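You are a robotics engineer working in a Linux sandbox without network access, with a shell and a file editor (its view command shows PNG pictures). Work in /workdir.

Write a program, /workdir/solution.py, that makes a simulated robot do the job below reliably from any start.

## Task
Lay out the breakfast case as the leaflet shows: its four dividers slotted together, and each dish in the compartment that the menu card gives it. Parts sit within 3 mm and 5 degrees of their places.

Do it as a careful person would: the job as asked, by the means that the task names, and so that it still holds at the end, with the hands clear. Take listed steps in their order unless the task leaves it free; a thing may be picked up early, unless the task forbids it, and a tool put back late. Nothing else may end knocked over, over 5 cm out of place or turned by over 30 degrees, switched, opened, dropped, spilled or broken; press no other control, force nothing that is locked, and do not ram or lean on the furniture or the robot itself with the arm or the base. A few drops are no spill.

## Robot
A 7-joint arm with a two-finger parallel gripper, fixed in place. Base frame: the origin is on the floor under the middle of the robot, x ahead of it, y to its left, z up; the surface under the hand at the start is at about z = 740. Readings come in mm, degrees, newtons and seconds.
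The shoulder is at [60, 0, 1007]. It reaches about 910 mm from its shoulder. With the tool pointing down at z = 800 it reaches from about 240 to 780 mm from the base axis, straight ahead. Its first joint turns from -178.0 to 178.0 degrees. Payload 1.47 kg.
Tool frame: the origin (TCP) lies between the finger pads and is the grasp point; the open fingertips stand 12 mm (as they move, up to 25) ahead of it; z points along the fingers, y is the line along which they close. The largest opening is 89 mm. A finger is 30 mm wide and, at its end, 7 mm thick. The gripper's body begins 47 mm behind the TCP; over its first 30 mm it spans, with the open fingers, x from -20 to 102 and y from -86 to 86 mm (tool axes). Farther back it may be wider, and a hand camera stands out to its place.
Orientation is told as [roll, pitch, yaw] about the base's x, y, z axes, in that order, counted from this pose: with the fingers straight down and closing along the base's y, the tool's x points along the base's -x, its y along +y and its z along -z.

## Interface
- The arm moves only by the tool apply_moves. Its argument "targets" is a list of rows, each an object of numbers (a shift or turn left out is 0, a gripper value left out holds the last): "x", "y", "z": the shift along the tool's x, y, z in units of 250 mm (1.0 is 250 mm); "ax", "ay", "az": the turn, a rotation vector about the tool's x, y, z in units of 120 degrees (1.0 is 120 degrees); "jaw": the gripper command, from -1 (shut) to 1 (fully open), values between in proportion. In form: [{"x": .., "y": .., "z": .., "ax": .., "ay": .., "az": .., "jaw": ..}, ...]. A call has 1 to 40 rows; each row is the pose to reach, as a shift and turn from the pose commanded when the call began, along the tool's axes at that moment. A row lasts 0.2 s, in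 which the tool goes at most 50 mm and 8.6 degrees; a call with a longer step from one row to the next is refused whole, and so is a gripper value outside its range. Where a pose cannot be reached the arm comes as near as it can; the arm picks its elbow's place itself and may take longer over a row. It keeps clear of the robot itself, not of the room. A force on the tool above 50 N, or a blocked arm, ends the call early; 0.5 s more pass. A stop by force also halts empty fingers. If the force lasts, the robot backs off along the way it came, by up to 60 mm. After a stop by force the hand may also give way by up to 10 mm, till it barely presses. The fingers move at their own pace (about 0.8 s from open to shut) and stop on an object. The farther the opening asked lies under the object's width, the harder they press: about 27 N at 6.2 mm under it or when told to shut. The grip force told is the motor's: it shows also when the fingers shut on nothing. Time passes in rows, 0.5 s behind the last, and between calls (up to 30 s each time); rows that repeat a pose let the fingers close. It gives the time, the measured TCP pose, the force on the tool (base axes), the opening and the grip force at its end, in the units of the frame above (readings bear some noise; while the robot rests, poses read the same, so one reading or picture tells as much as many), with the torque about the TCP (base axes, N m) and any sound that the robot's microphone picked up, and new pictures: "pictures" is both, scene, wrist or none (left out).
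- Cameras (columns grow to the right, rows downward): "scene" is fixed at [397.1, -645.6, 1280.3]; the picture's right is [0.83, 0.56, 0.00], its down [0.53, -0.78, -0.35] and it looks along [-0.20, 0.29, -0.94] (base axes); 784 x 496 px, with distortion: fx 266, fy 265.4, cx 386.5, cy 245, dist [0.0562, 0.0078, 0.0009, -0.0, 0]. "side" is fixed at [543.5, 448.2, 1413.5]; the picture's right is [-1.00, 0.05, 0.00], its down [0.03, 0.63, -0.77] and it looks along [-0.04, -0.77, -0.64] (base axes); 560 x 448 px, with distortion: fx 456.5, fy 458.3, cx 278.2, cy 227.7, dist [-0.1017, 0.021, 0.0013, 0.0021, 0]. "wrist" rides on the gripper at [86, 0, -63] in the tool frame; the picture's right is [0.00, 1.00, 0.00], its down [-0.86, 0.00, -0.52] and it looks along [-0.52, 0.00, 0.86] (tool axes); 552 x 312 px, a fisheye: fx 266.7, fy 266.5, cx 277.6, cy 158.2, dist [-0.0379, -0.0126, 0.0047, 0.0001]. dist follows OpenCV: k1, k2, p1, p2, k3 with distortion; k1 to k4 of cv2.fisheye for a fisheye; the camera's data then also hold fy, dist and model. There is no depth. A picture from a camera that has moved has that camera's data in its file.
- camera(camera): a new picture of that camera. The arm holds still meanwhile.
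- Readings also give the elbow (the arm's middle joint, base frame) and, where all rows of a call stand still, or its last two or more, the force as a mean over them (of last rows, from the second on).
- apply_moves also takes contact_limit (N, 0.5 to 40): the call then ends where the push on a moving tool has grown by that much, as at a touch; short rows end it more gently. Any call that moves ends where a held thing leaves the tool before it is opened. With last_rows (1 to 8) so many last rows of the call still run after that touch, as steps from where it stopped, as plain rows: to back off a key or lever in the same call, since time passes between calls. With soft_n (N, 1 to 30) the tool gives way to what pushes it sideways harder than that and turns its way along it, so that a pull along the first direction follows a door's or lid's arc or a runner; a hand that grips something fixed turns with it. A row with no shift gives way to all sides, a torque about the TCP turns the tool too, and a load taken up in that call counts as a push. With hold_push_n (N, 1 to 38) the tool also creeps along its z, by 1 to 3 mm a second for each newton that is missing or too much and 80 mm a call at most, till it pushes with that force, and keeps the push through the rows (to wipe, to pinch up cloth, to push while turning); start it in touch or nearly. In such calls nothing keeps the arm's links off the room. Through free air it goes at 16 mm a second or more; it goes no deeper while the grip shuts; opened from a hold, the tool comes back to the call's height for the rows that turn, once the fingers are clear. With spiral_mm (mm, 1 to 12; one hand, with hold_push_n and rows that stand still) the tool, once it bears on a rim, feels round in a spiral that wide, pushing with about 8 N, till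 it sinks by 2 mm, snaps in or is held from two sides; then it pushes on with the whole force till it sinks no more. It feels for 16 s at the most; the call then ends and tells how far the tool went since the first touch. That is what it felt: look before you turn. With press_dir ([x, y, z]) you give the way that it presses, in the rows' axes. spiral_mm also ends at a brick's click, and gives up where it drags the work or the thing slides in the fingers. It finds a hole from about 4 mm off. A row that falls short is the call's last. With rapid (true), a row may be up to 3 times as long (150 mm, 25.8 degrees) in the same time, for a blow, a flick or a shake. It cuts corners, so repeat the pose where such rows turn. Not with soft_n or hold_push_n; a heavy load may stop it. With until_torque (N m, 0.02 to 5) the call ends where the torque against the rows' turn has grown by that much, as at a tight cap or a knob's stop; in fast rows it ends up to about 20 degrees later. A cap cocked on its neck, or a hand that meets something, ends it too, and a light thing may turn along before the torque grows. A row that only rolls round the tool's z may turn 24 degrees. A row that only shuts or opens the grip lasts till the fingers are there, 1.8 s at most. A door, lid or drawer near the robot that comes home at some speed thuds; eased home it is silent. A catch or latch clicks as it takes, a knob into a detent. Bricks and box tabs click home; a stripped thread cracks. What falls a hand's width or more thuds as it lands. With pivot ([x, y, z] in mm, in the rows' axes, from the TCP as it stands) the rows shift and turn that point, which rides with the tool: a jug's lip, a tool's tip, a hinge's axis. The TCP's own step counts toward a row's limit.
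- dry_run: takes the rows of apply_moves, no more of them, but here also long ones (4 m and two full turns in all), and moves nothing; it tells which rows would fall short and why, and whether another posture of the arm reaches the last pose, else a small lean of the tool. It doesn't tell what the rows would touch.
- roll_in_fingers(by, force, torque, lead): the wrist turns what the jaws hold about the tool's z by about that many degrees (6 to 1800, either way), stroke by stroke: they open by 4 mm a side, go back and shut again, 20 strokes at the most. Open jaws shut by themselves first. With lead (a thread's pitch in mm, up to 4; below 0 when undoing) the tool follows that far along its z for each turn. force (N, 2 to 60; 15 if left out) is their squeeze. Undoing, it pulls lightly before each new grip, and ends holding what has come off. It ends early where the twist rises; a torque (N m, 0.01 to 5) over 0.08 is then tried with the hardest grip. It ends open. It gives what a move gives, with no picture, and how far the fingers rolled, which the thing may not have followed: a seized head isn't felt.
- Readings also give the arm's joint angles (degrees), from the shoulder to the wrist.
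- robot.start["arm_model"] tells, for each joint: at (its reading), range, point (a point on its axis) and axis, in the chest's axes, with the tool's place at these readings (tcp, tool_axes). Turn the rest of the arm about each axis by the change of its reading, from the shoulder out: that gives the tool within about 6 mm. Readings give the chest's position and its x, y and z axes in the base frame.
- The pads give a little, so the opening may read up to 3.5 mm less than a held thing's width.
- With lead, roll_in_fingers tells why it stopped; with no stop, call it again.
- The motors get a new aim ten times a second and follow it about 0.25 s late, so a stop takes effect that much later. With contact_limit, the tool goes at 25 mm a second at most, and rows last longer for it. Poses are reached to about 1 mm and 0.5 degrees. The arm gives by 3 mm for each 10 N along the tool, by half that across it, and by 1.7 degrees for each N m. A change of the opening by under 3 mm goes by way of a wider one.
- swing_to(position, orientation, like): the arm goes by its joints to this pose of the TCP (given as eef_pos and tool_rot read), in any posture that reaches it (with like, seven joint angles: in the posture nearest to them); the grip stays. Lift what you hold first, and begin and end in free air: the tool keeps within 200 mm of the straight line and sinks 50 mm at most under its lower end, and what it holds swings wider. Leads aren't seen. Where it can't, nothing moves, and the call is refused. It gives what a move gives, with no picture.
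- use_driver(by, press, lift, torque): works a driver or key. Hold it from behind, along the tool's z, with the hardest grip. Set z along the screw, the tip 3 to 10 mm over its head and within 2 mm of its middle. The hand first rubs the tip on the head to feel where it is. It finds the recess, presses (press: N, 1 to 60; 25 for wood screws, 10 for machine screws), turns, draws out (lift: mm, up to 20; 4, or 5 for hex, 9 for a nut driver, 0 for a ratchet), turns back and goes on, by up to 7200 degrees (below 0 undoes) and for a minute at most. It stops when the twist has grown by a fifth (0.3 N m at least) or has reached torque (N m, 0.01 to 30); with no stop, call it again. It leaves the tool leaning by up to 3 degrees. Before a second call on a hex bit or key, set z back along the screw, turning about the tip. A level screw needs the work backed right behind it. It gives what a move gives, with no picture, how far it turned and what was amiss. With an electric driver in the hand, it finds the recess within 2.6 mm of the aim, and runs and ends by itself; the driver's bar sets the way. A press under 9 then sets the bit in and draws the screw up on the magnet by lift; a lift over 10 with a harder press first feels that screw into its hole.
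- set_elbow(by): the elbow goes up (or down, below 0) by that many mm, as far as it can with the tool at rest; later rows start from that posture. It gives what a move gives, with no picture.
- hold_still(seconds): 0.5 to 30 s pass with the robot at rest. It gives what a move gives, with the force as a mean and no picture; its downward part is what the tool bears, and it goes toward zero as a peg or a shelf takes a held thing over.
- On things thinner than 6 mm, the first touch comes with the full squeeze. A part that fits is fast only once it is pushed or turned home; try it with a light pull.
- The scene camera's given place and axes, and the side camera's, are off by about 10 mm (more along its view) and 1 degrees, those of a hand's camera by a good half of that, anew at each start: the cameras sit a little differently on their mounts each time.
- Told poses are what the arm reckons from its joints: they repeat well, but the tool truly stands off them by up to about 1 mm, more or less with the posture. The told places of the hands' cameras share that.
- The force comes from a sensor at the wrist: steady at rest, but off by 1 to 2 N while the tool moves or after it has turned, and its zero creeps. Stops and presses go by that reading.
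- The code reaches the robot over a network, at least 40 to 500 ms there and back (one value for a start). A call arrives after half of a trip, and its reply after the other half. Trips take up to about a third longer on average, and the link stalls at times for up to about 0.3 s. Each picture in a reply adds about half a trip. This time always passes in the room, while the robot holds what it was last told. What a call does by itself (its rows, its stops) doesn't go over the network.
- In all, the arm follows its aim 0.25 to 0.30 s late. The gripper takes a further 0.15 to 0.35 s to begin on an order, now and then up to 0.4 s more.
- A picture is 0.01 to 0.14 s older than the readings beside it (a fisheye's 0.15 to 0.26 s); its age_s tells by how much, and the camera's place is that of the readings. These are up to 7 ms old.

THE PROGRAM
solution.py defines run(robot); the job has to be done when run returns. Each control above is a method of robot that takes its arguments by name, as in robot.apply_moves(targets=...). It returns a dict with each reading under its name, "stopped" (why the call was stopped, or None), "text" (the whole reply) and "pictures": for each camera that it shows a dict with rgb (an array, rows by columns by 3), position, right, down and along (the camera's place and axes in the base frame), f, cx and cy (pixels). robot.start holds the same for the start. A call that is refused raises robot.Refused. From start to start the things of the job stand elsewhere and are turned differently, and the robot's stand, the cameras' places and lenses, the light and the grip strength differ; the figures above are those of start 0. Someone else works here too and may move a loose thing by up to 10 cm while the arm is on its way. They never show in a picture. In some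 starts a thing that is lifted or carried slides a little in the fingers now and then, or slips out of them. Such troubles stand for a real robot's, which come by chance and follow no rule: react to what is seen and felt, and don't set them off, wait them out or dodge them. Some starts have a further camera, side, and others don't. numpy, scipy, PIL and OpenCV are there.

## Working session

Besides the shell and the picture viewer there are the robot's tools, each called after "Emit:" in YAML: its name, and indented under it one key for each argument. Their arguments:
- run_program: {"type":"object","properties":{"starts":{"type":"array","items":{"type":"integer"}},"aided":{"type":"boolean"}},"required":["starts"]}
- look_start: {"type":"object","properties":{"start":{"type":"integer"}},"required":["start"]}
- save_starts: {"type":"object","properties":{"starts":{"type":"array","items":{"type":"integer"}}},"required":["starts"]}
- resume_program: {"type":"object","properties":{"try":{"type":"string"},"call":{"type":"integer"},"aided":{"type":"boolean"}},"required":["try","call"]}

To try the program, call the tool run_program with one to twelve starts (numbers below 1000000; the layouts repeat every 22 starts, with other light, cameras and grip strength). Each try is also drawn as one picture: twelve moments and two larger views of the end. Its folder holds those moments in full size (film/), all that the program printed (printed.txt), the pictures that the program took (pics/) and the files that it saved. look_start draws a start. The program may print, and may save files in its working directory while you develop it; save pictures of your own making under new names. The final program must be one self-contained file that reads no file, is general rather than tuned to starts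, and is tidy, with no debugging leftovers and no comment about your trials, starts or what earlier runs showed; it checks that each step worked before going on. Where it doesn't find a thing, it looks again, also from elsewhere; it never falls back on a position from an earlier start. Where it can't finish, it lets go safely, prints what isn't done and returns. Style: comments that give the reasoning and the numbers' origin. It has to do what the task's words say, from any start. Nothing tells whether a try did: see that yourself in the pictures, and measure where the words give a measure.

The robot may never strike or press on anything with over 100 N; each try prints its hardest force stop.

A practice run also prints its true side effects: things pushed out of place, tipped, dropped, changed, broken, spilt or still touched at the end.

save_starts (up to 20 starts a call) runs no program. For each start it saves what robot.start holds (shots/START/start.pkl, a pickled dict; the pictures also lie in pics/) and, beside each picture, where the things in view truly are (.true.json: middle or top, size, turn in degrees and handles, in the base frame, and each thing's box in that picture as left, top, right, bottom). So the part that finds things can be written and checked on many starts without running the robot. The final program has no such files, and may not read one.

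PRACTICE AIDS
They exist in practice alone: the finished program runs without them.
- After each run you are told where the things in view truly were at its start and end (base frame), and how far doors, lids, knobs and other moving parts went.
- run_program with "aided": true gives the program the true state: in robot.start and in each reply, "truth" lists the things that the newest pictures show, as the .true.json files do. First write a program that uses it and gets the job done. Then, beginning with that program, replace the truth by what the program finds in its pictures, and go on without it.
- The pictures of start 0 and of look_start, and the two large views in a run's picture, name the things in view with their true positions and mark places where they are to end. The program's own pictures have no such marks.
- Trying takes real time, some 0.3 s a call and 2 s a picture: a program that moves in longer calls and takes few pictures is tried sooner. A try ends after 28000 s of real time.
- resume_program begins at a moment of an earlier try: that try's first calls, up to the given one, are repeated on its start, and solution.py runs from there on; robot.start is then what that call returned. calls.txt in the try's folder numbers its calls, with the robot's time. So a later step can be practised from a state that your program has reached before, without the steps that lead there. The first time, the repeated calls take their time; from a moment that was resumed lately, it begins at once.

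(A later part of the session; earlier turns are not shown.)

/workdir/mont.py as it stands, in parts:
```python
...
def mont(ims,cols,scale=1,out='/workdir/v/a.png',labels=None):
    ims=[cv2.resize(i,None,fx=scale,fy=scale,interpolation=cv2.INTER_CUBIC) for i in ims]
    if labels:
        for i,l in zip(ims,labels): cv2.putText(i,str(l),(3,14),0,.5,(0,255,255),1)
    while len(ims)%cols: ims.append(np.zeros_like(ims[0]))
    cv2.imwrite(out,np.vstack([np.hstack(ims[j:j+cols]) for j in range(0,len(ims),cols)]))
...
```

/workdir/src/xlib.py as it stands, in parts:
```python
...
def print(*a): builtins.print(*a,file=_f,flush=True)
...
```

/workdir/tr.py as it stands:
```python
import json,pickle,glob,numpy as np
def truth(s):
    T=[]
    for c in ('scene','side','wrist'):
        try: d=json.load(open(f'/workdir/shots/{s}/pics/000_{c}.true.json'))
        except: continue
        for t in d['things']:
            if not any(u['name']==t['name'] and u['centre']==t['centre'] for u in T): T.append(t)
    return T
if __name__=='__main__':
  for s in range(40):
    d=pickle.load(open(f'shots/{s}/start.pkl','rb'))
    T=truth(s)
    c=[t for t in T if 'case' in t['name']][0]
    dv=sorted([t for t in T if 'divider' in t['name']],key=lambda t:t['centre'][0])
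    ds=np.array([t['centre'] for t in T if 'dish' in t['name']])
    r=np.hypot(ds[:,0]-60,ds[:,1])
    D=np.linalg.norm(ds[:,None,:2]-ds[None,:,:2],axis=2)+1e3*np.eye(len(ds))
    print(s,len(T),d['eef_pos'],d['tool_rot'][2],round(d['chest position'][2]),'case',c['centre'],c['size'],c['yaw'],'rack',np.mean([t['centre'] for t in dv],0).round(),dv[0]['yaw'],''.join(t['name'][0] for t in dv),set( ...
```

```bash
cd /workdir && grep -B6 -A3 "REL grip purple" runs/009_start63/out.txt | cut -c1-250; echo; grep -B6 -A3 "REL grip white" runs/009_start63/out.txt | cut -c1-250; echo; grep -B3 -A4 "REL grip teal" runs/009_start54/out.txt | cut -c1-250; cat runs/009_start63/printed.txt | tail -20; ls runs/009_start63
```

```text
 t 189.2 cmd [ 509. -345.  870.] err [0.8 1.7 0. ] [ 0.2 -0.1 -0.2] F [0.3, -0.2, -0.2] M [0.01, 0.02, 0.07] w 88.0 0.1 q [-64, 28, 32, 101, -17, 56, 101] 
swing t 191.6 cmd [ 509. -345.  870.] err [ 0.1  0.6 -0.5] [0.  0.2 0. ] F [0.5, -0.2, -0.3] M [0.02, 0.06, 0.07] w 88.0 0.0 q [-37, 24, -1, 102, 0, 54, 90] 
dishlow t 193.5 cmd [ 509. -345.  825.] err [-0.1  0.  -0.7] [0.  0.2 0. ] F [0.2, -0.1, 0.0] M [0.01, 0.02, 0.07] w 70.0 0.1 q [-36, 28, -1, 104, 0, 48, 90] 
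 t 195.0 cmd [ 591. -354.  825.] err [ 0.1  0.1 -0.5] [0.1 0.2 0. ] F [0.4, -0.4, -0.1] M [0.03, 0.03, 0.08] w 70.0 0.1 q [-33, 41, -1, 82, 1, 57, 94] 
dpregrip t 197.2 cmd [ 591. -354.  792.] err [ 0.8 -0.9 11.5] [-0.3  0.1  0. ] F [-0.7, 0.2, 1.7] M [0.03, -0.1, 0.02] w 70.0 0.0 q [-33, 43, -1, 82, 1, 54, 93] stopped in row 7: the force on the tool changed by as much as was asked; the commanded po
dgrip t 200.0 cmd [ 591.  -354.   803.5] err [ 1.2 -1.1  6.1] [-0.2  0.   0. ] F [-2.0, 1.6, 9.7] M [0.11, 0.04, 0.0] w 0.0 22.2 q [-33, 43, -1, 82, 1, 55, 93] 
   REL grip purple [ -1.9 -17.   47.7] [607.0, -364.0, 762.0] -106.0 0 [740.0, 785.0] 0.0 22.2 []
lift t 201.2 cmd [ 591. -354.  860.] err [ -1.7   2.6 -46.5] [0.5 0.2 0. ] F [-0.4, -0.2, -0.7] M [0.05, -0.02, -0.03] w 0.0 22.6 q [-32, 42, -2, 82, 1, 56, 93] stopped in row 3: the held thing left the tool; the commanded pose is now the measured on
   REL lift purple [ -0.3 -21.4  51.3] [606.0, -364.0, 762.0] -106.0 0 [740.0, 785.0] 0.0 22.6 ['stopped in row 3: the held thing left the tool; the commanded pose is now the measured one']
dover t 206.6 cmd [614.2 179.7 860. ] err [ 0.9 -0.5  3.1] [-0.2 -0.2  0.1] F [-0.5, 0.1, 0.2] M [0.0, -0.05, -0.07] w 0.0 22.3 q [7, 28, 13, 98, -7, 55, 118] 

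 t 306.3 cmd [ 657. -365.  870.] err [0.3 1.1 0.9] [-0.1  0.   0.1] F [0.0, 0.0, -0.1] M [-0.02, -0.02, 0.05] w 88.0 0.1 q [-21, 58, -24, 48, 21, 77, 82] 
swing t 307.7 cmd [ 657. -365.  870.] err [0.6 0.6 0. ] [0.2 0.1 0. ] F [-0.4, 0.3, -0.2] M [-0.05, -0.05, 0.05] w 88.0 0.1 q [-31, 57, -1, 47, 1, 76, 90] 
dishlow t 309.7 cmd [ 660. -368.  825.] err [-0.1  0.7  0.4] [0.1 0.1 0. ] F [0.2, -0.1, -0.1] M [0.0, 0.01, 0.06] w 70.0 0.0 q [-31, 59, -2, 50, 1, 71, 90] 
 t 310.7 cmd [ 660. -368.  825.] err [0.  0.6 0.7] [0.  0.1 0. ] F [0.2, 0.0, -0.2] M [-0.01, 0.01, 0.05] w 70.0 0.0 q [-31, 59, -2, 50, 1, 71, 90] 
dpregrip t 312.9 cmd [ 660. -368.  792.] err [ 0.5  1.  11.7] [0.2 0.2 0. ] F [-0.5, 0.3, 0.8] M [0.05, 0.05, 0.0] w 70.3 0.8 q [-31, 61, -2, 50, 2, 69, 90] stopped in row 7: the force on the tool changed by as much as was asked; the commanded pose n
dgrip t 315.3 cmd [ 660.  -368.   803.7] err [1.2 0.1 5.9] [-0.3  0.   0. ] F [-1.8, 0.9, 7.9] M [0.02, 0.05, 0.0] w 0.0 21.7 q [-31, 60, -2, 51, 2, 69, 89] 
   REL grip white [-3.1 -7.  47.6] [669.0, -369.0, 762.0] -118.0 0 [740.0, 785.0] 0.0 21.7 []
lift t 316.5 cmd [ 660. -368.  860.] err [ -0.5   2.2 -44.2] [ 0.1 -0.1  0. ] F [-1.2, 0.1, 0.2] M [0.01, -0.15, 0.01] w 0.0 21.1 q [-30, 59, -2, 51, 2, 70, 89] stopped in row 3: the held thing left the tool; the commanded pose is now the measured on
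   REL lift white [-2.1 -9.9 53.8] [669.0, -369.0, 762.0] -118.0 0 [740.0, 785.0] 0.0 21.1 ['stopped in row 3: the held thing left the tool; the commanded pose is now the measured one']
dover t 321.8 cmd [475.4 121.9 860. ] err [ 0.4 -0.7  0.8] [ 0.1 -0.3 -0.1] F [-0.5, -0.4, -0.1] M [0.07, -0.07, -0.06] w 0.0 20.9 q [2, 2, 14, 134, 0, 44, 112] 

 t 259.7 cmd [388. -40. 825.] err [-0.1 -0.1  0.4] [-0.2 -0.2 -0. ] F [-0.3, -0.8, -0.2] M [0.12, -0.03, 0.0] w 70.0 0.0 q [-50, -16, 46, 156, 20, 38, 75] 
dpregrip t 261.7 cmd [388. -40. 792.] err [0.  0.  0.3] [-0.1 -0.2 -0. ] F [-0.5, -0.1, -0.2] M [0.01, -0.07, 0.0] w 70.0 0.1 q [-54, -8, 49, 157, 14, 29, 80] 
dgrip t 263.5 cmd [388. -40. 792.] err [0.2 0.  0.6] [ 0.  -0.2 -0. ] F [-0.6, 0.5, 2.6] M [-0.04, 0.1, 0.0] w 51.4 28.3 q [-54, -8, 49, 157, 13, 29, 80] 
   REL grip teal [ 0.1  0.2 30.6] [388.0, -40.0, 762.0] 28.0 0 [740.0, 785.0] 51.4 28.3 []
lift t 265.6 cmd [388. -40. 860.] err [ 0.6 -0.3  0.6] [-0.1  0.  -0. ] F [0.3, 0.3, -0.1] M [-0.04, 0.04, 0.0] w 0.0 21.6 q [-48, -23, 42, 153, 21, 46, 74] stopped in row 5: the held thing left the tool; the commanded pose is now the measured one
   REL lift teal [-0.3 25.  98.6] [364.0, -37.0, 762.0] 27.0 0 [740.0, 785.0] 0.0 21.6 ['stopped in row 5: the held thing left the tool; the commanded pose is now the measured one']
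dover t 268.0 cmd [570.7   2.5 860. ] err [0.4 0.3 0. ] [ 0.3 -0.3 -0.1] F [0.2, 0.3, 0.3] M [-0.05, 0.03, 0.01] w 0.0 21.4 q [-44, 22, 48, 115, -21, 52, 97] 
   REL over teal [ 11.5 210.1  99. ] [364.0, -37.0, 762.0] 27.0 0 [740.0, 785.0] 0.0 21.4 []
calls.txt
film
film.png
log.pkl
out.txt
pics
printed.txt
solution.py
```

```bash
cd /workdir && cat mont.py && cat > ld.py <<'E'
import pickle,numpy as np
def load(run):
    return pickle.load(open(f'/workdir/runs/{run}/log.pkl','rb'))
def pics(run,tags=None):
    return [(t,r) for t,p,e,r in load(run) if t!='start' and r.get('pictures') and 'wrist' in r['pictures'] and (tags is None or t in tags)]
E
python3 -c "
from ld import *; from mont import mont
P=pics('009_start58')
print([t for t,r in P])
ims=[r['pictures']['wrist']['rgb'] for t,r in P]
mont(ims[:12],3,1.0)
print({k:v for k,v in P[0][1]['pictures']['wrist'].items() if k!='rgb'})
print(P[0][1]['truth'][:3])
"
```

```text
import sys,cv2,numpy as np,glob
def mont(ims,cols,scale=1,out='/workdir/v/a.png',labels=None):
    ims=[cv2.resize(i,None,fx=scale,fy=scale,interpolation=cv2.INTER_CUBIC) for i in ims]
    if labels:
        for i,l in zip(ims,labels): cv2.putText(i,str(l),(3,14),0,.5,(0,255,255),1)
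    while len(ims)%cols: ims.append(np.zeros_like(ims[0]))
    cv2.imwrite(out,np.vstack([np.hstack(ims[j:j+cols]) for j in range(0,len(ims),cols)]))
if __name__=='__main__':
    d,cols,scale=sys.argv[1],int(sys.argv[2]),float(sys.argv[3])
    d=glob.glob(f'/workdir/runs/{d}*')[0]
    fs=[f'{d}/pics/{int(n):03d}_wrist.png' for n in sys.argv[4:]]
    mont([cv2.imread(f) for f in fs],cols,scale,labels=sys.argv[4:])
['survey', 'survey', 'survey', 'survey', 'boards', 'boards', 'boards', 'case', 'case', 'case', 'case', 'case', 'case', 'rack', 'racklow', 'pregrip', 'over', 'over', 'after', 'rack', 'racklow', 'pregrip', 'over', 'over', 'after', 'rack', 'racklow', 'pregrip', 'over', 'over', 'after', 'dish', 'dishlow', 'dpregrip', 'dover', 'dafter', 'dish', 'dishlow', 'dpregrip', 'dover', 'dafter', 'dish', 'dishlow', 'dpregrip', 'dover', 'dafter', 'dish', 'dishlow', 'dpregrip', 'dover', 'dafter', 'dish', 'dishlow', 'dpregrip', 'dover', 'dafter', 'dish', 'dishlow', 'dpregrip', 'dover', 'dafter', 'dish', 'dishlow', 'dpregrip', 'dover', 'dafter', 'dish', 'dishlow', 'dpregrip', 'dover', 'dafter', 'dish', 'dishlow', 'dpregrip', 'dover', 'dafter']
{'position': array([ 432. ,  374.1, 1196.3]), 'right': array([ 7.083e-01, -7.059e-01,  6.000e-04]), 'down': array([-0.7047, -0.7072,  0.0566]), 'along': array([-0.0395, -0.0406, -0.9984]), 'f': 266.7, 'cx': 277.6, 'cy': 158.2, 'fy': 266.5, 'dist': array([-0.0379, -0.0126,  0.0047,  0.0001]), 'model': 'fisheye', 'age_s': 0.181}
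[{'name': 'black lacquer breakfast case', 'centre': [628.0, 119.0, 755.0], 'size': [222.0, 204.0, 30.0], 'yaw': -1.0, 'tilt': 0, 'foot_top_z': [740.0, 770.0]}, {'name': 'long red divider', 'centre': [480.0, 382.0, 761.0], 'size': [209.0, 6.0, 26.0], 'yaw': -67.0, 'tilt': 0, 'foot_top_z': [748.0, 774.0]}, {'name': 'short black divider', 'centre': [576.0, 421.0, 761.0], 'size': [190.0, 6.0, 26.0], 'yaw': -67.0, 'tilt': 0, 'foot_top_z': [748.0, 774.0]}]
```

View /workdir/v/a.png

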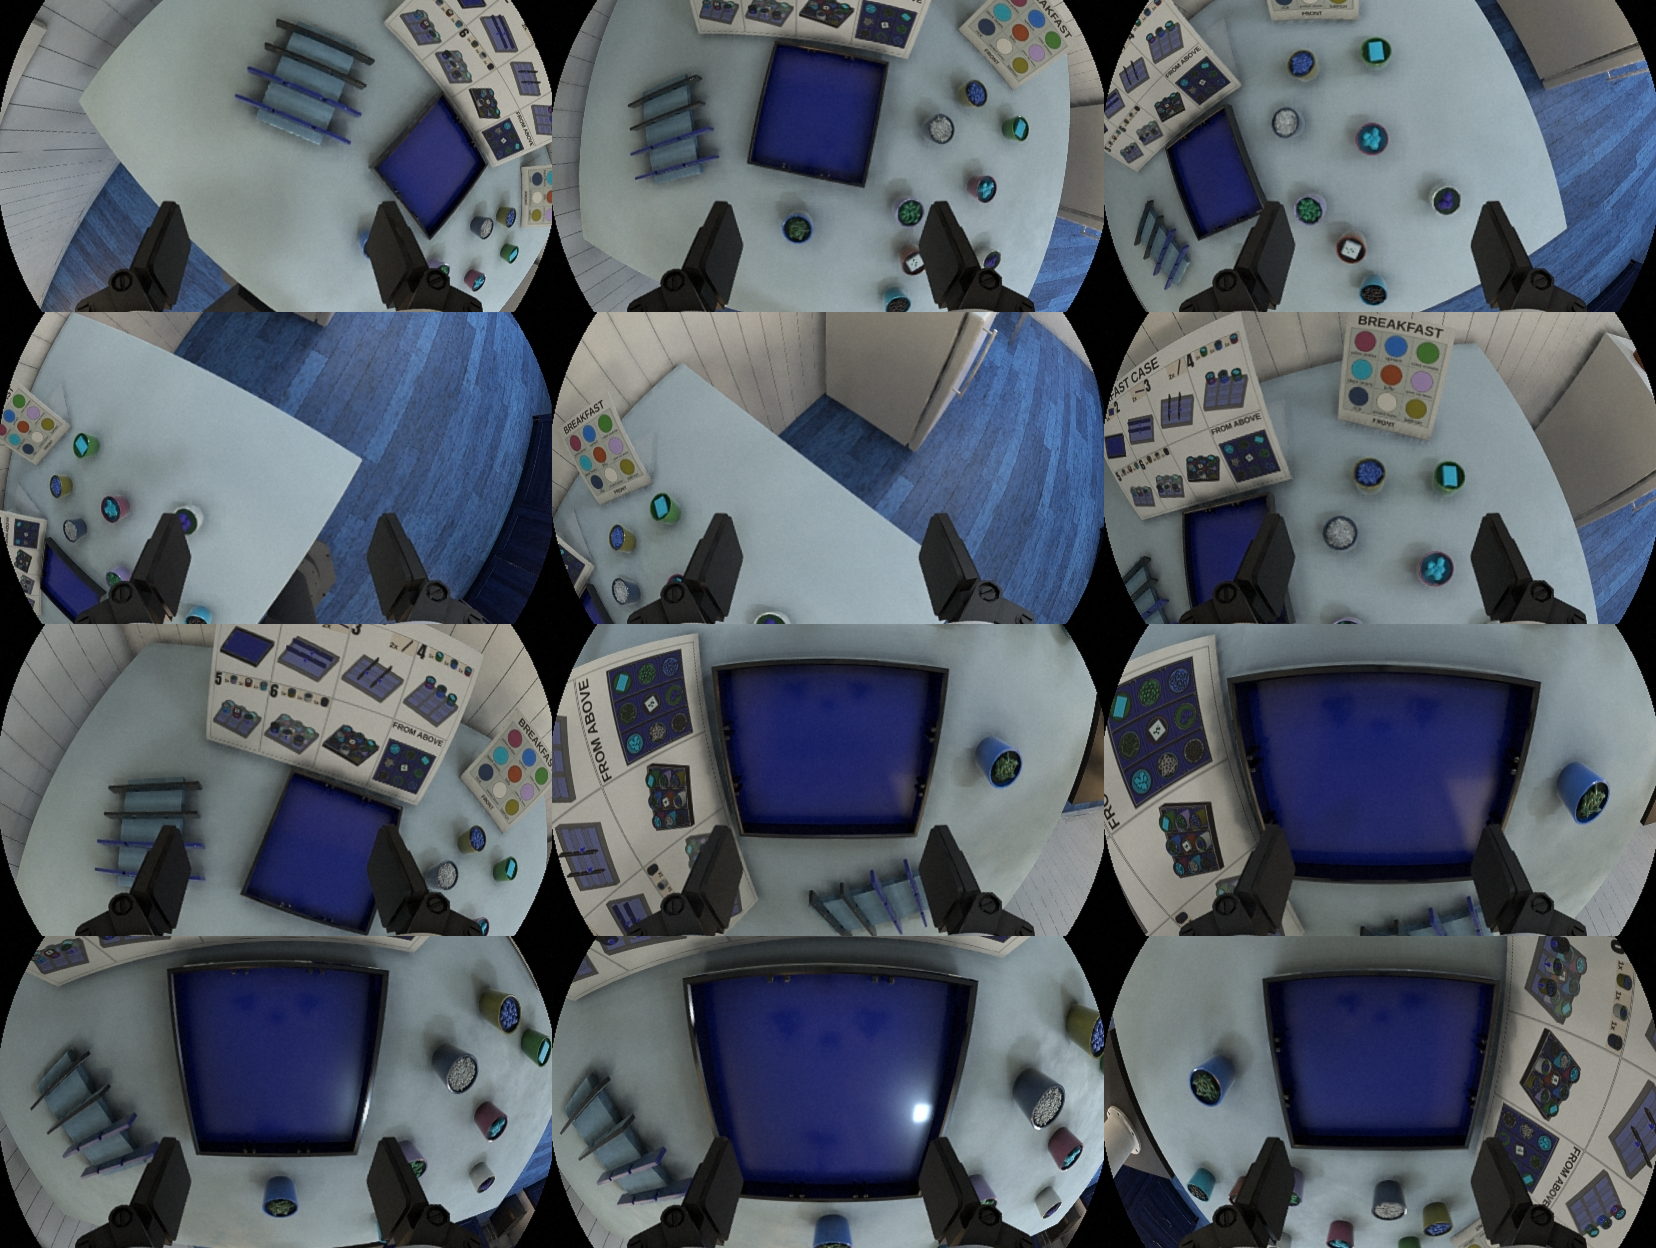

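```bash
cd /workdir && cat >> ld.py <<'E'
from mont import mont as _m
def show(ims,cols=3,scale=1.0,labels=None,out='/workdir/v/a.png'): _m([np.ascontiguousarray(np.clip(i,0,255).astype(np.uint8)[...,::-1]) for i in ims],cols,scale,out,labels)
E
python3 -c "
from ld import *
P=pics('009_start58')
ims=[r['pictures']['wrist']['rgb'] for t,r in P]
k=[13,14,15,16,17,18,25,27,29,30,31,32]
show([ims[i] for i in k],3,1.0,[P[i][0] for i in k])
k=[33,34,35,58,59,60,66,67,68,73,74,75]
show([ims[i] for i in k],3,1.0,[P[i][0] for i in k],'/workdir/v/b.png')
"
```

```text
(no output)
```

View /workdir/v/a.png

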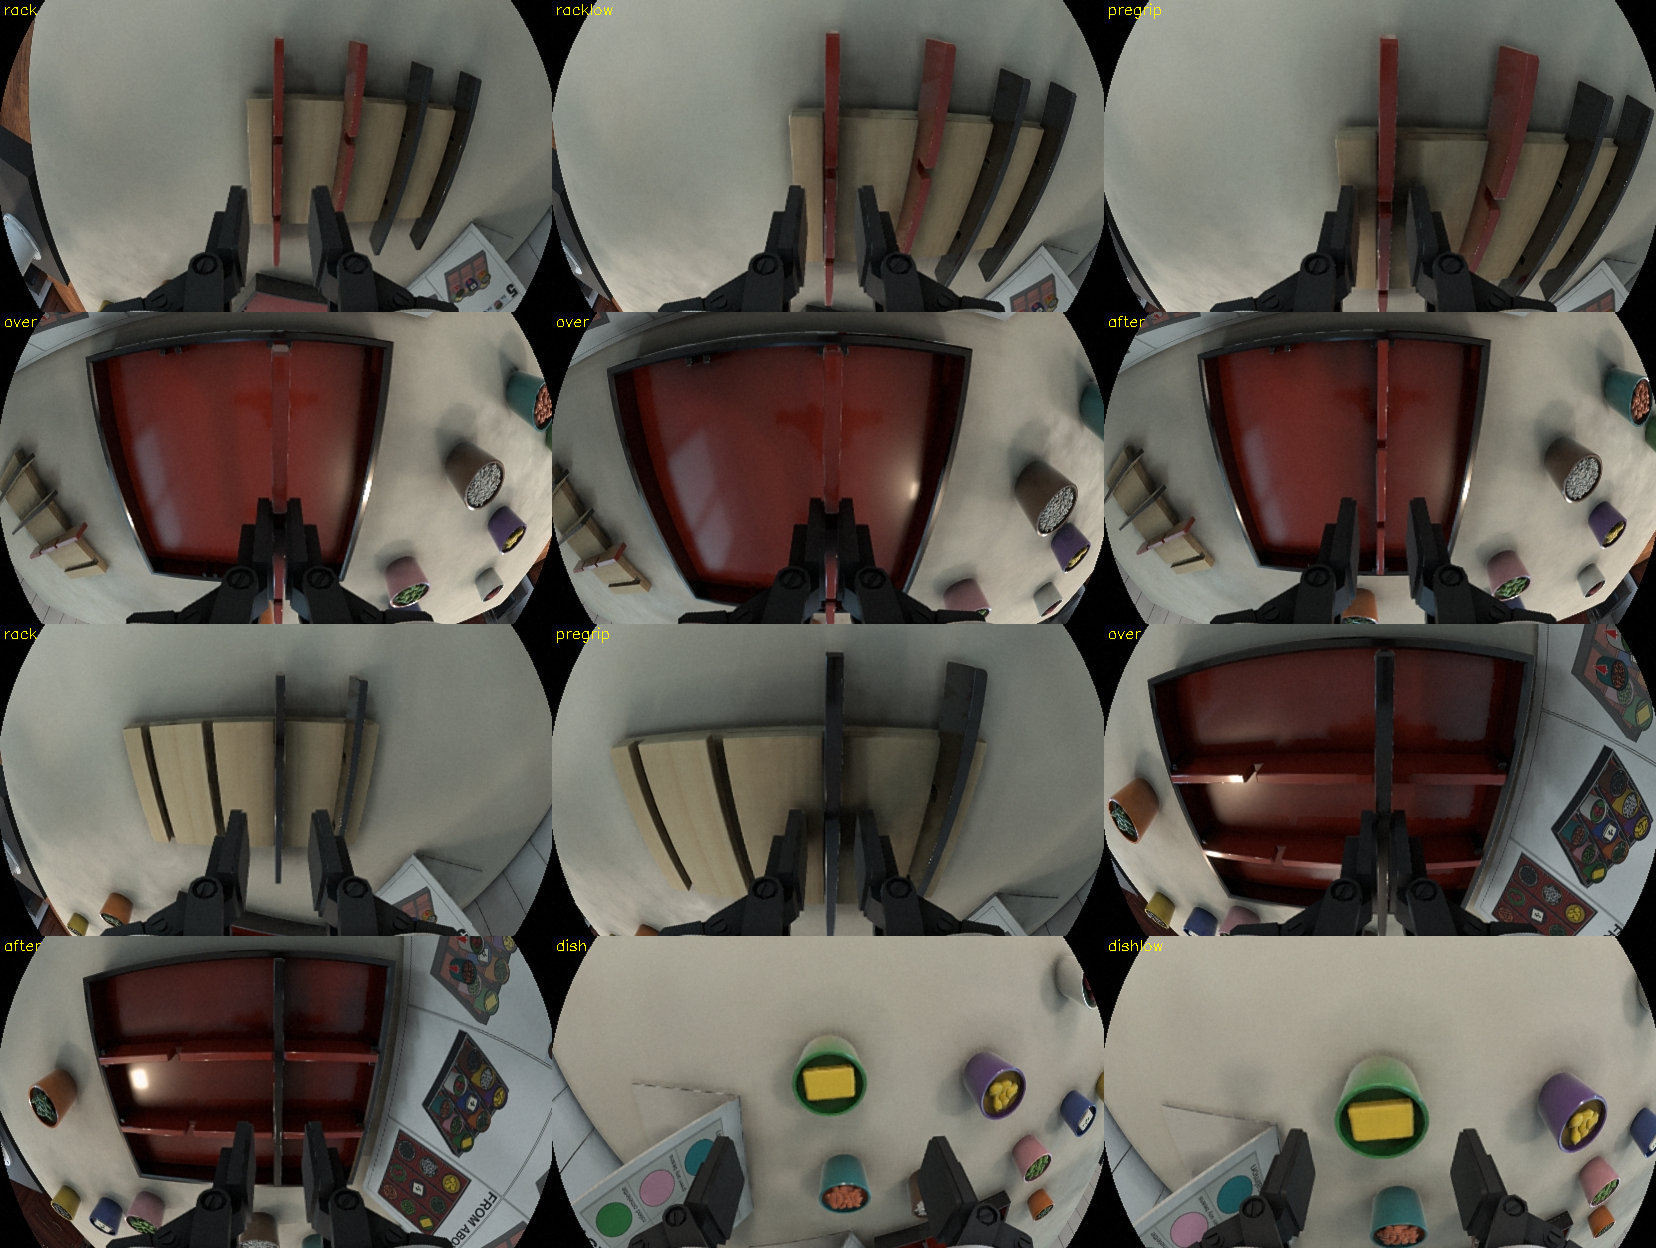

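View /workdir/v/b.png

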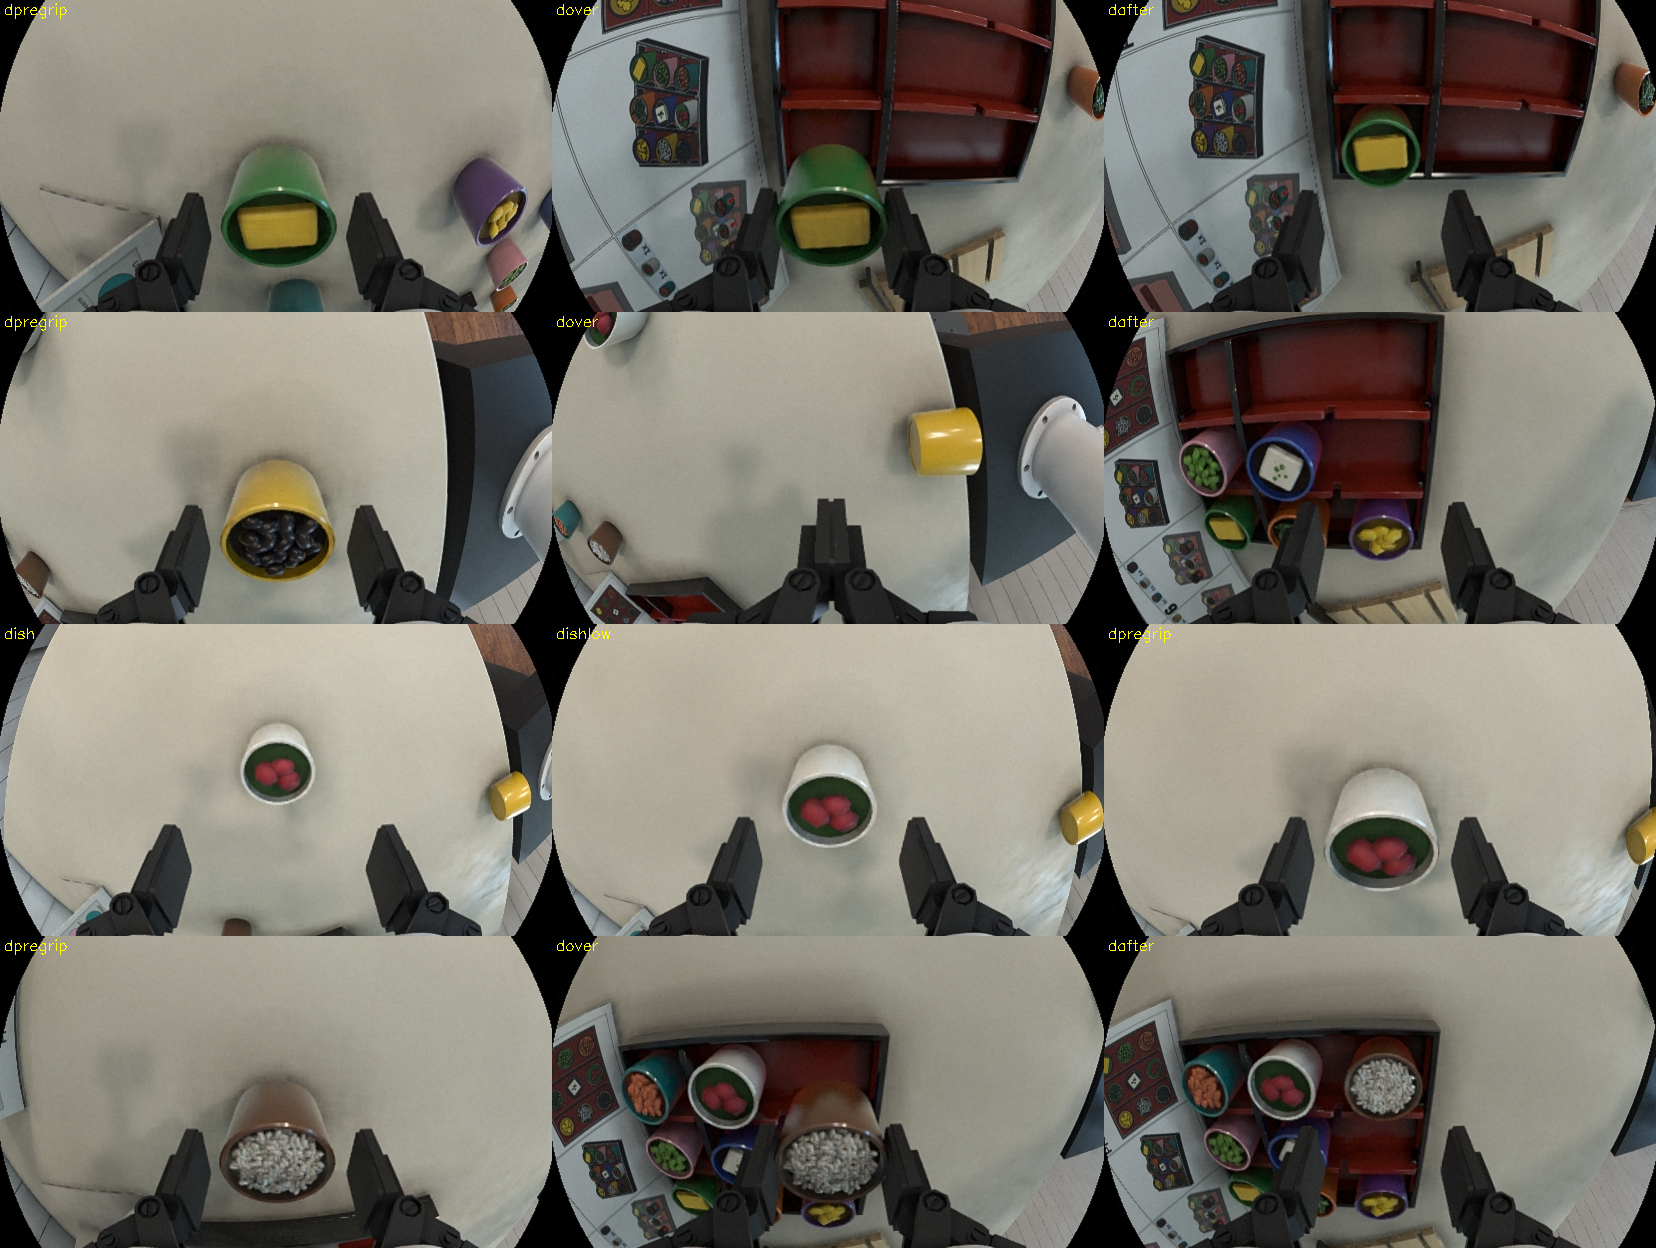

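```bash
cd /workdir && python3 -c "
from ld import *
import glob,os
R=sorted(os.path.basename(d) for d in glob.glob('runs/009*'))
ims=[pics(r,['survey'])[1][1]['pictures']['wrist']['rgb'] for r in R]
show(ims,3,1.0,R)
"
```

```text
(no output)
```

View /workdir/v/a.png

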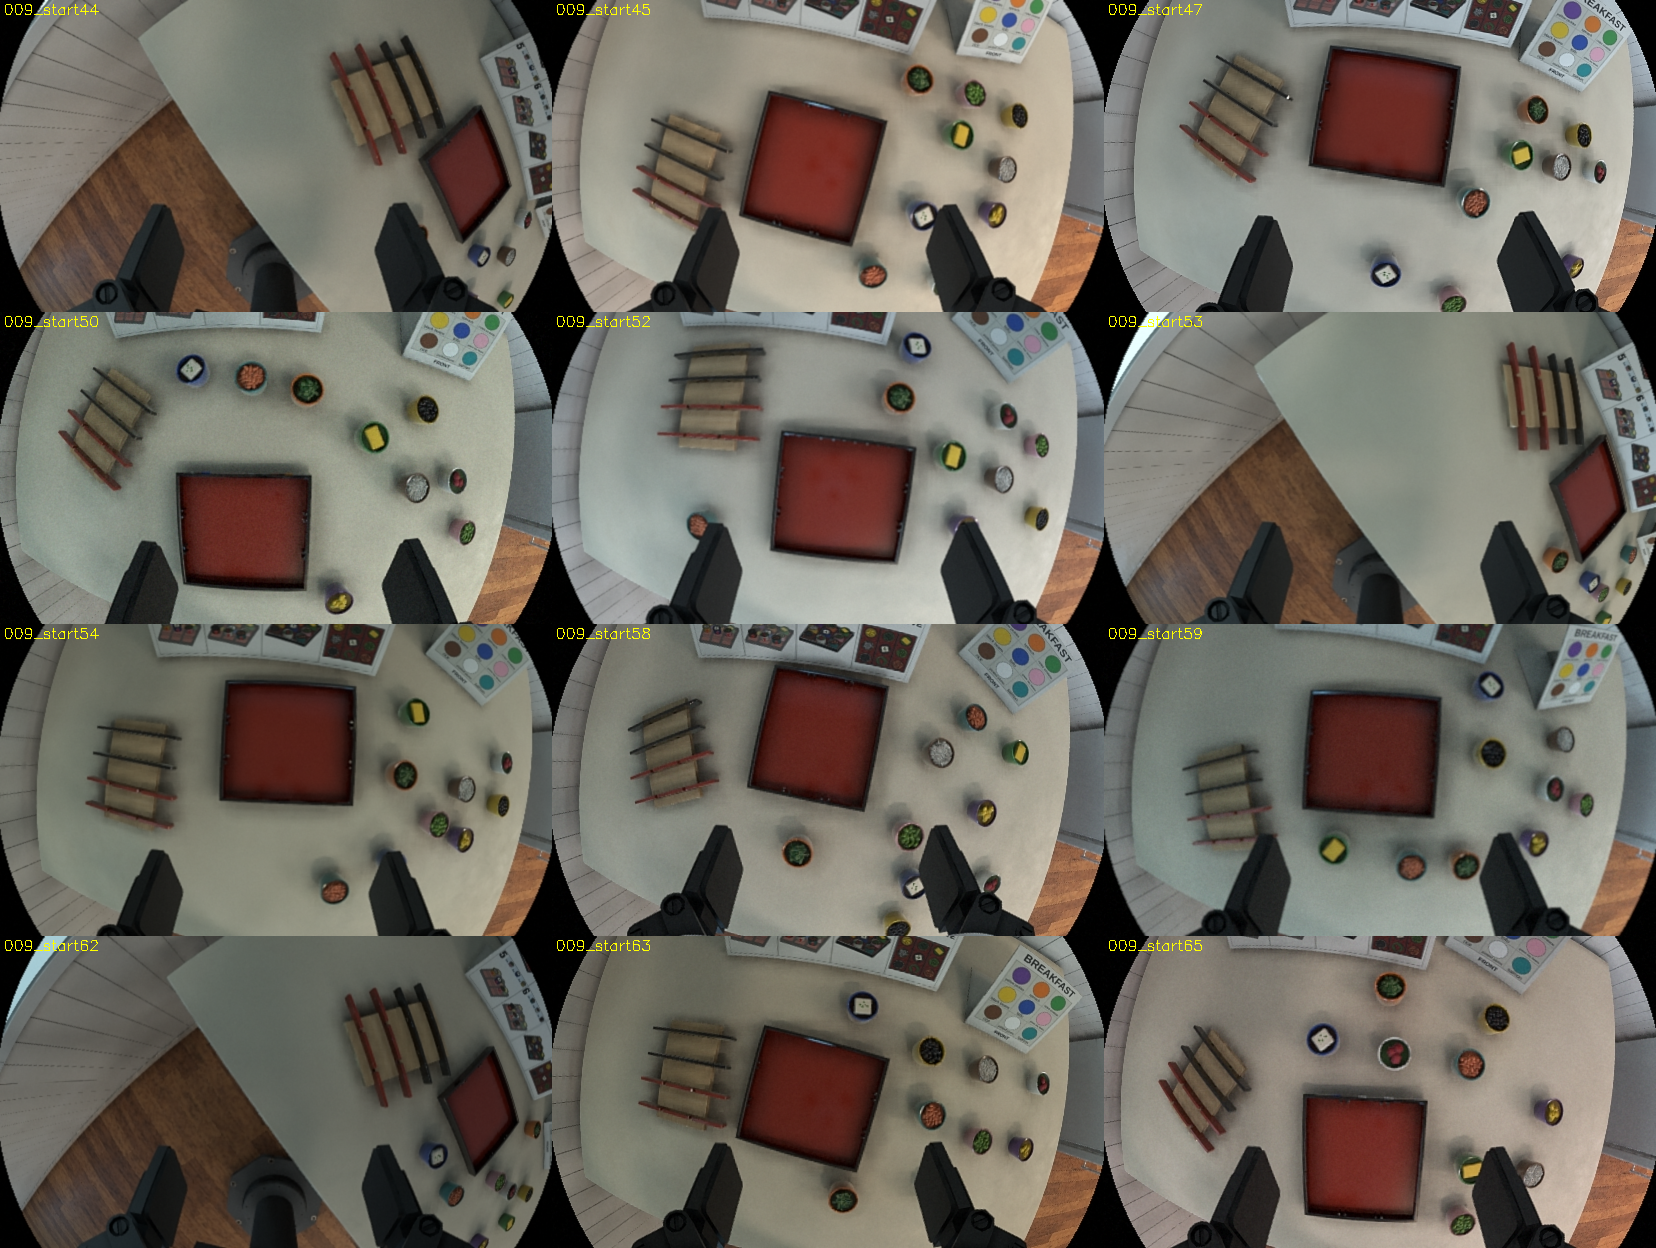

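```bash
cd /workdir && cat > an2.py <<'E'
from ld import *
import glob,os
for R in sorted(os.path.basename(d) for d in glob.glob('runs/009*')):
    L=load(R); last={}; out=[]
    for i,(t,p,e,r) in enumerate(L):
        for o in r.get('truth',[]):
            n=o['name']
            if 'divider' in n and 'holder' not in n: continue
            c=np.array(o['centre'])
            if n in last:
                d=np.linalg.norm(c-last[n][0])
                if d>2.3 and c[2]==last[n][0][2] and (c[2]<775 or 'dish' not in n) and d<150: out.append('%s@%d%s(%d) d=%s'%(n[:12],i,t,last[n][1],(c-last[n][0])[:2].astype(int).tolist()))
            last[n]=(c,i)
    print(R,'; '.join(out))
    case=[o for t,p,e,r in L for o in r.get('truth',[]) if 'case' in o['name']][-1]
    a=np.radians(case['yaw']); M=np.array([[np.cos(a),np.sin(a)],[-np.sin(a),np.cos(a)]])
    s=[]
    for n,(c,i) in last.items():
        q=M@(c-case['centre'])[:2]
        if 'dish' in n and abs(q).max()<110: s.append('%s%s'%(n[:3],np.round(q-np.round(q/[72,66])*[72,66]).astype(int).tolist()))
    print('     ',' '.join(s))
print(sorted(last))
E
python3 an2.py; cat reach.py | head -40; python3 -c "
import pickle;s=pickle.load(open('shots/0/start.pkl','rb'));print(s['arm_model']);print(s.keys())"
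```

```text
009_start44 green dish@108(107) d=[3, -4]; orange dish@121(120) d=[4, -3]; yellow dish@160(159) d=[3, -3]
      bro[0, 0] tea[0, 0] yel[1, 4] blu[1, 1] pin[-1, 4] ora[-1, 5] gre[0, 5]
009_start45 
      bro[-1, 0] whi[0, 1] tea[0, 0] yel[0, 0] blu[0, 0] pin[0, -1] pur[0, 0] ora[0, 0] gre[0, 1]
009_start47 
      pur[0, 0] ora[-1, 0] gre[0, 1]
009_start50 green dish@109(108) d=[6, 0]; orange dish@122(121) d=[5, 1]; purple dish@135(134) d=[5, 1]; pink dish@148(147) d=[7, 1]; blue dish@161(160) d=[6, 1]; yellow dish@174(173) d=[4, 1]
      bro[1, 0] whi[0, 0] tea[0, 0] yel[0, 4] blu[0, 6] pin[1, 7] pur[0, 6] ora[1, 5] gre[1, 7]
009_start52 pink dish@134(133) d=[6, 1]; yellow dish@160(159) d=[3, 0]
      bro[0, -1] whi[0, -1] tea[0, -1] yel[1, -4] pin[1, -6] pur[7, -11] ora[18, -8] gre[-4, -2]
009_start53 green dish@59(58) d=[3, -3]; blue dish@85(84) d=[4, -4]
      bro[0, 1] whi[0, 0] blu[0, 6] pin[-1, 0] gre[1, 4]
009_start54 green dish@121(120) d=[4, 1]; orange dish@134(133) d=[3, 0]; purple dish@147(146) d=[4, 1]; teal dish@156lift(155) d=[-24, 3]; yellow dish@172(171) d=[5, 1]
      bro[0, 0] yel[-1, 5] blu[0, 0] pin[0, 1] pur[-1, 5] ora[0, 4] gre[0, 5]
009_start58 
      bro[-1, 0] whi[0, 0] tea[0, 0] blu[0, 0] pin[0, -1] pur[0, -1] ora[0, 0] gre[1, -1]
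009_start59 orange dish@87dishlow(86) d=[-1, -63]; orange dish@88(87) d=[-1, -24]; orange dish@90dgrip(89) d=[-4, 0]; green dish@121(120) d=[5, 1]; purple dish@147(146) d=[3, 1]; blue dish@173(172) d=[6, 1]; yellow dish@186(185) d=[6, 1]
      bro[0, 0] whi[0, 1] tea[0, 1] yel[-1, 7] blu[1, 6] pin[1, 4] pur[0, 4] ora[-11, 2] gre[2, 6]
009_start62 pink dish@108(107) d=[4, -3]
      bro[-1, 0] whi[1, 0] tea[0, 0] blu[0, 4] pin[1, 5]
009_start63 purple dish@100dishlow(99) d=[82, -9]; white dish@103dgrip(102) d=[3, -3]; purple dish@103dgrip(102) d=[16, -10]; green dish@120(119) d=[6, -1]; orange dish@133(132) d=[5, -1]; pink dish@159(158) d=[4, 0]; white dish@167dgrip(166) d=[9, -1]; yellow dish@184(183) d=[4, 0]
      bro[2, -1] tea[0, 0] yel[0, 4] blu[0, 0] pin[0, 4] ora[0, 4] gre[1, 5]
009_start65 
      bro[0, -1] whi[1, 0] tea[1, 1] yel[1, 1] blu[0, 0] pin[0, -1] pur[0, -1] ora[0, -1] gre[0, 1]
['black lacquer breakfast case', 'blue dish', 'brown dish', 'divider holder', 'green dish', 'leaflet', 'menu card', 'orange dish', 'pink dish', 'purple dish', 'teal dish', 'white dish', 'yellow dish']
from tr import *
import cv2
m=pickle.load(open('shots/0/start.pkl','rb'))['arm_model']
P=np.array(m['point']); print(np.linalg.norm(P[3]-P[1]),np.linalg.norm(P[5]-P[3]),P[6]-P[5],np.array(m['tcp'])-P[5])
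tiles=[]
for s in range(22):
    T=truth(s)
    out=[]
    for t in sorted([t for t in T if 'divider' in t['name'] and 'holder' not in t['name']],key=lambda t:np.hypot(t['centre'][0]-60,t['centre'][1])):
        p=np.array(t['centre'][:2])-[60,0]; a=np.radians(t['yaw']); u=np.array([np.cos(a),np.sin(a)])
        if u@p<0:u=-u
        need=None
        for th in range(0,61,2):
            w=p-u*247*np.sin(np.radians(th))
            if np.linalg.norm(w)<708: need=th;break
        out.append((int(np.linalg.norm(p)),need))
    c=[t for t in T if 'case' in t['name']][0]
    a=np.radians(c['yaw']); R=np.array([[np.cos(a),-np.sin(a)],[np.sin(a),np.cos(a)]])
    cr=max(np.linalg.norm(np.array(c['centre'][:2])-[60,0]+R@[i*72,j*66]) for i in(-1,1) for j in (-1,1))
    print(s,out,'cell',int(cr),'dishes',sorted(int(np.hypot(t['centre'][0]-60,t['centre'][1])) for t in T if 'dish' in t['name'])[-4:])
    im=np.full((300,480,3),255,np.uint8); k=.3
    f=lambda p:(int(240-p[1]*k),int(290-p[0]*k))
    cv2.circle(im,f((60,0)),int(708*k),(200,200,200));cv2.circle(im,f((60,0)),5,(0,0,0))
    for t in T:
        if 'dish' in t['name']: cv2.circle(im,f(t['centre']),int(26*k),(0,128,0),1,16)
        else:
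            a=np.radians(t['yaw']); R=np.array([[np.cos(a),-np.sin(a)],[np.sin(a),np.cos(a)]])
            cv2.polylines(im,[np.array([f(t['centre'][:2]+R@(np.array(t['size'][:2])*q/2)) for q in ((1,1),(1,-1),(-1,-1),(-1,1))])],True,(0,0,200) if 'red' in t['name'] else (0,0,0),1,16)
    cv2.putText(im,str(s),(5,20),0,.6,(0,0,0)); cv2.rectangle(im,(0,0),(479,299),(0,0,0)); tiles.append(im)
from mont import mont
mont(tiles,4)
for s in range(40):
    d=pickle.load(open(f'shots/{s}/start.pkl','rb')); print(s,d['joint angles'],{k:v['position'].round().tolist() for k,v in d['pictures'].items() if k!='wrist'},[d['pictures']['wrist'][k] for k in('f','cx','cy')])
{'at': [-76.49, -3.28, 0.08, 116.27, 0.01, 67.01, 103.67], 'range': [[-175.0, 175.0], [-116.0, 118.0], [-175.0, 175.0], [-3.0, 181.0], [-175.0, 175.0], [-95.0, 178.0], [-175.0, 175.0]], 'point': [[60.0, 0.0, 0.0], [60.0, 0.0, 0.0], [56.1, 16.3, 292.5], [68.4, -34.6, 295.5], [149.6, -370.5, 233.1], [149.6, -370.5, 233.1], [167.5, -444.4, 136.1]], 'axis': [[0.0, 0.0, 1.0], [0.9723, 0.2337, 0.0], [-0.0134, 0.0556, 0.9984], [0.972, 0.235, -0.0001], [0.2164, -0.8948, -0.3905], [0.972, 0.235, 0.0], [0.0001, -0.0001, -1.0]], 'slides': [False, False, False, False, False, False, False], 'tcp': [167.5, -444.4, -13.7], 'tool_axes': [[-1.0, 0.0013, -0.0001], [0.0013, 1.0, -0.0001], [0.0001, -0.0001, -1.0]]}
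dict_keys(['stopped', 'text', 't', 'eef_pos', 'tool_rot', 'wrist_force', 'moment', 'gripper_width', 'finger_force', 'joint angles', 'elbow', 'chest position', 'chest axes', 'pictures', 'arm_model'])
```

```bash
cd /workdir && python3 -c "
import cv2,numpy as np
a=cv2.imread('start0/pics/000_side.png');b=cv2.imread('start0/pics/000_scene.png')
cv2.imwrite('v/a.png',np.vstack([cv2.resize(a,(1400,1120),interpolation=cv2.INTER_CUBIC)[:800],cv2.resize(b,(1400,886),interpolation=cv2.INTER_CUBIC)[:700]]))"
```

```text
(no output)
```

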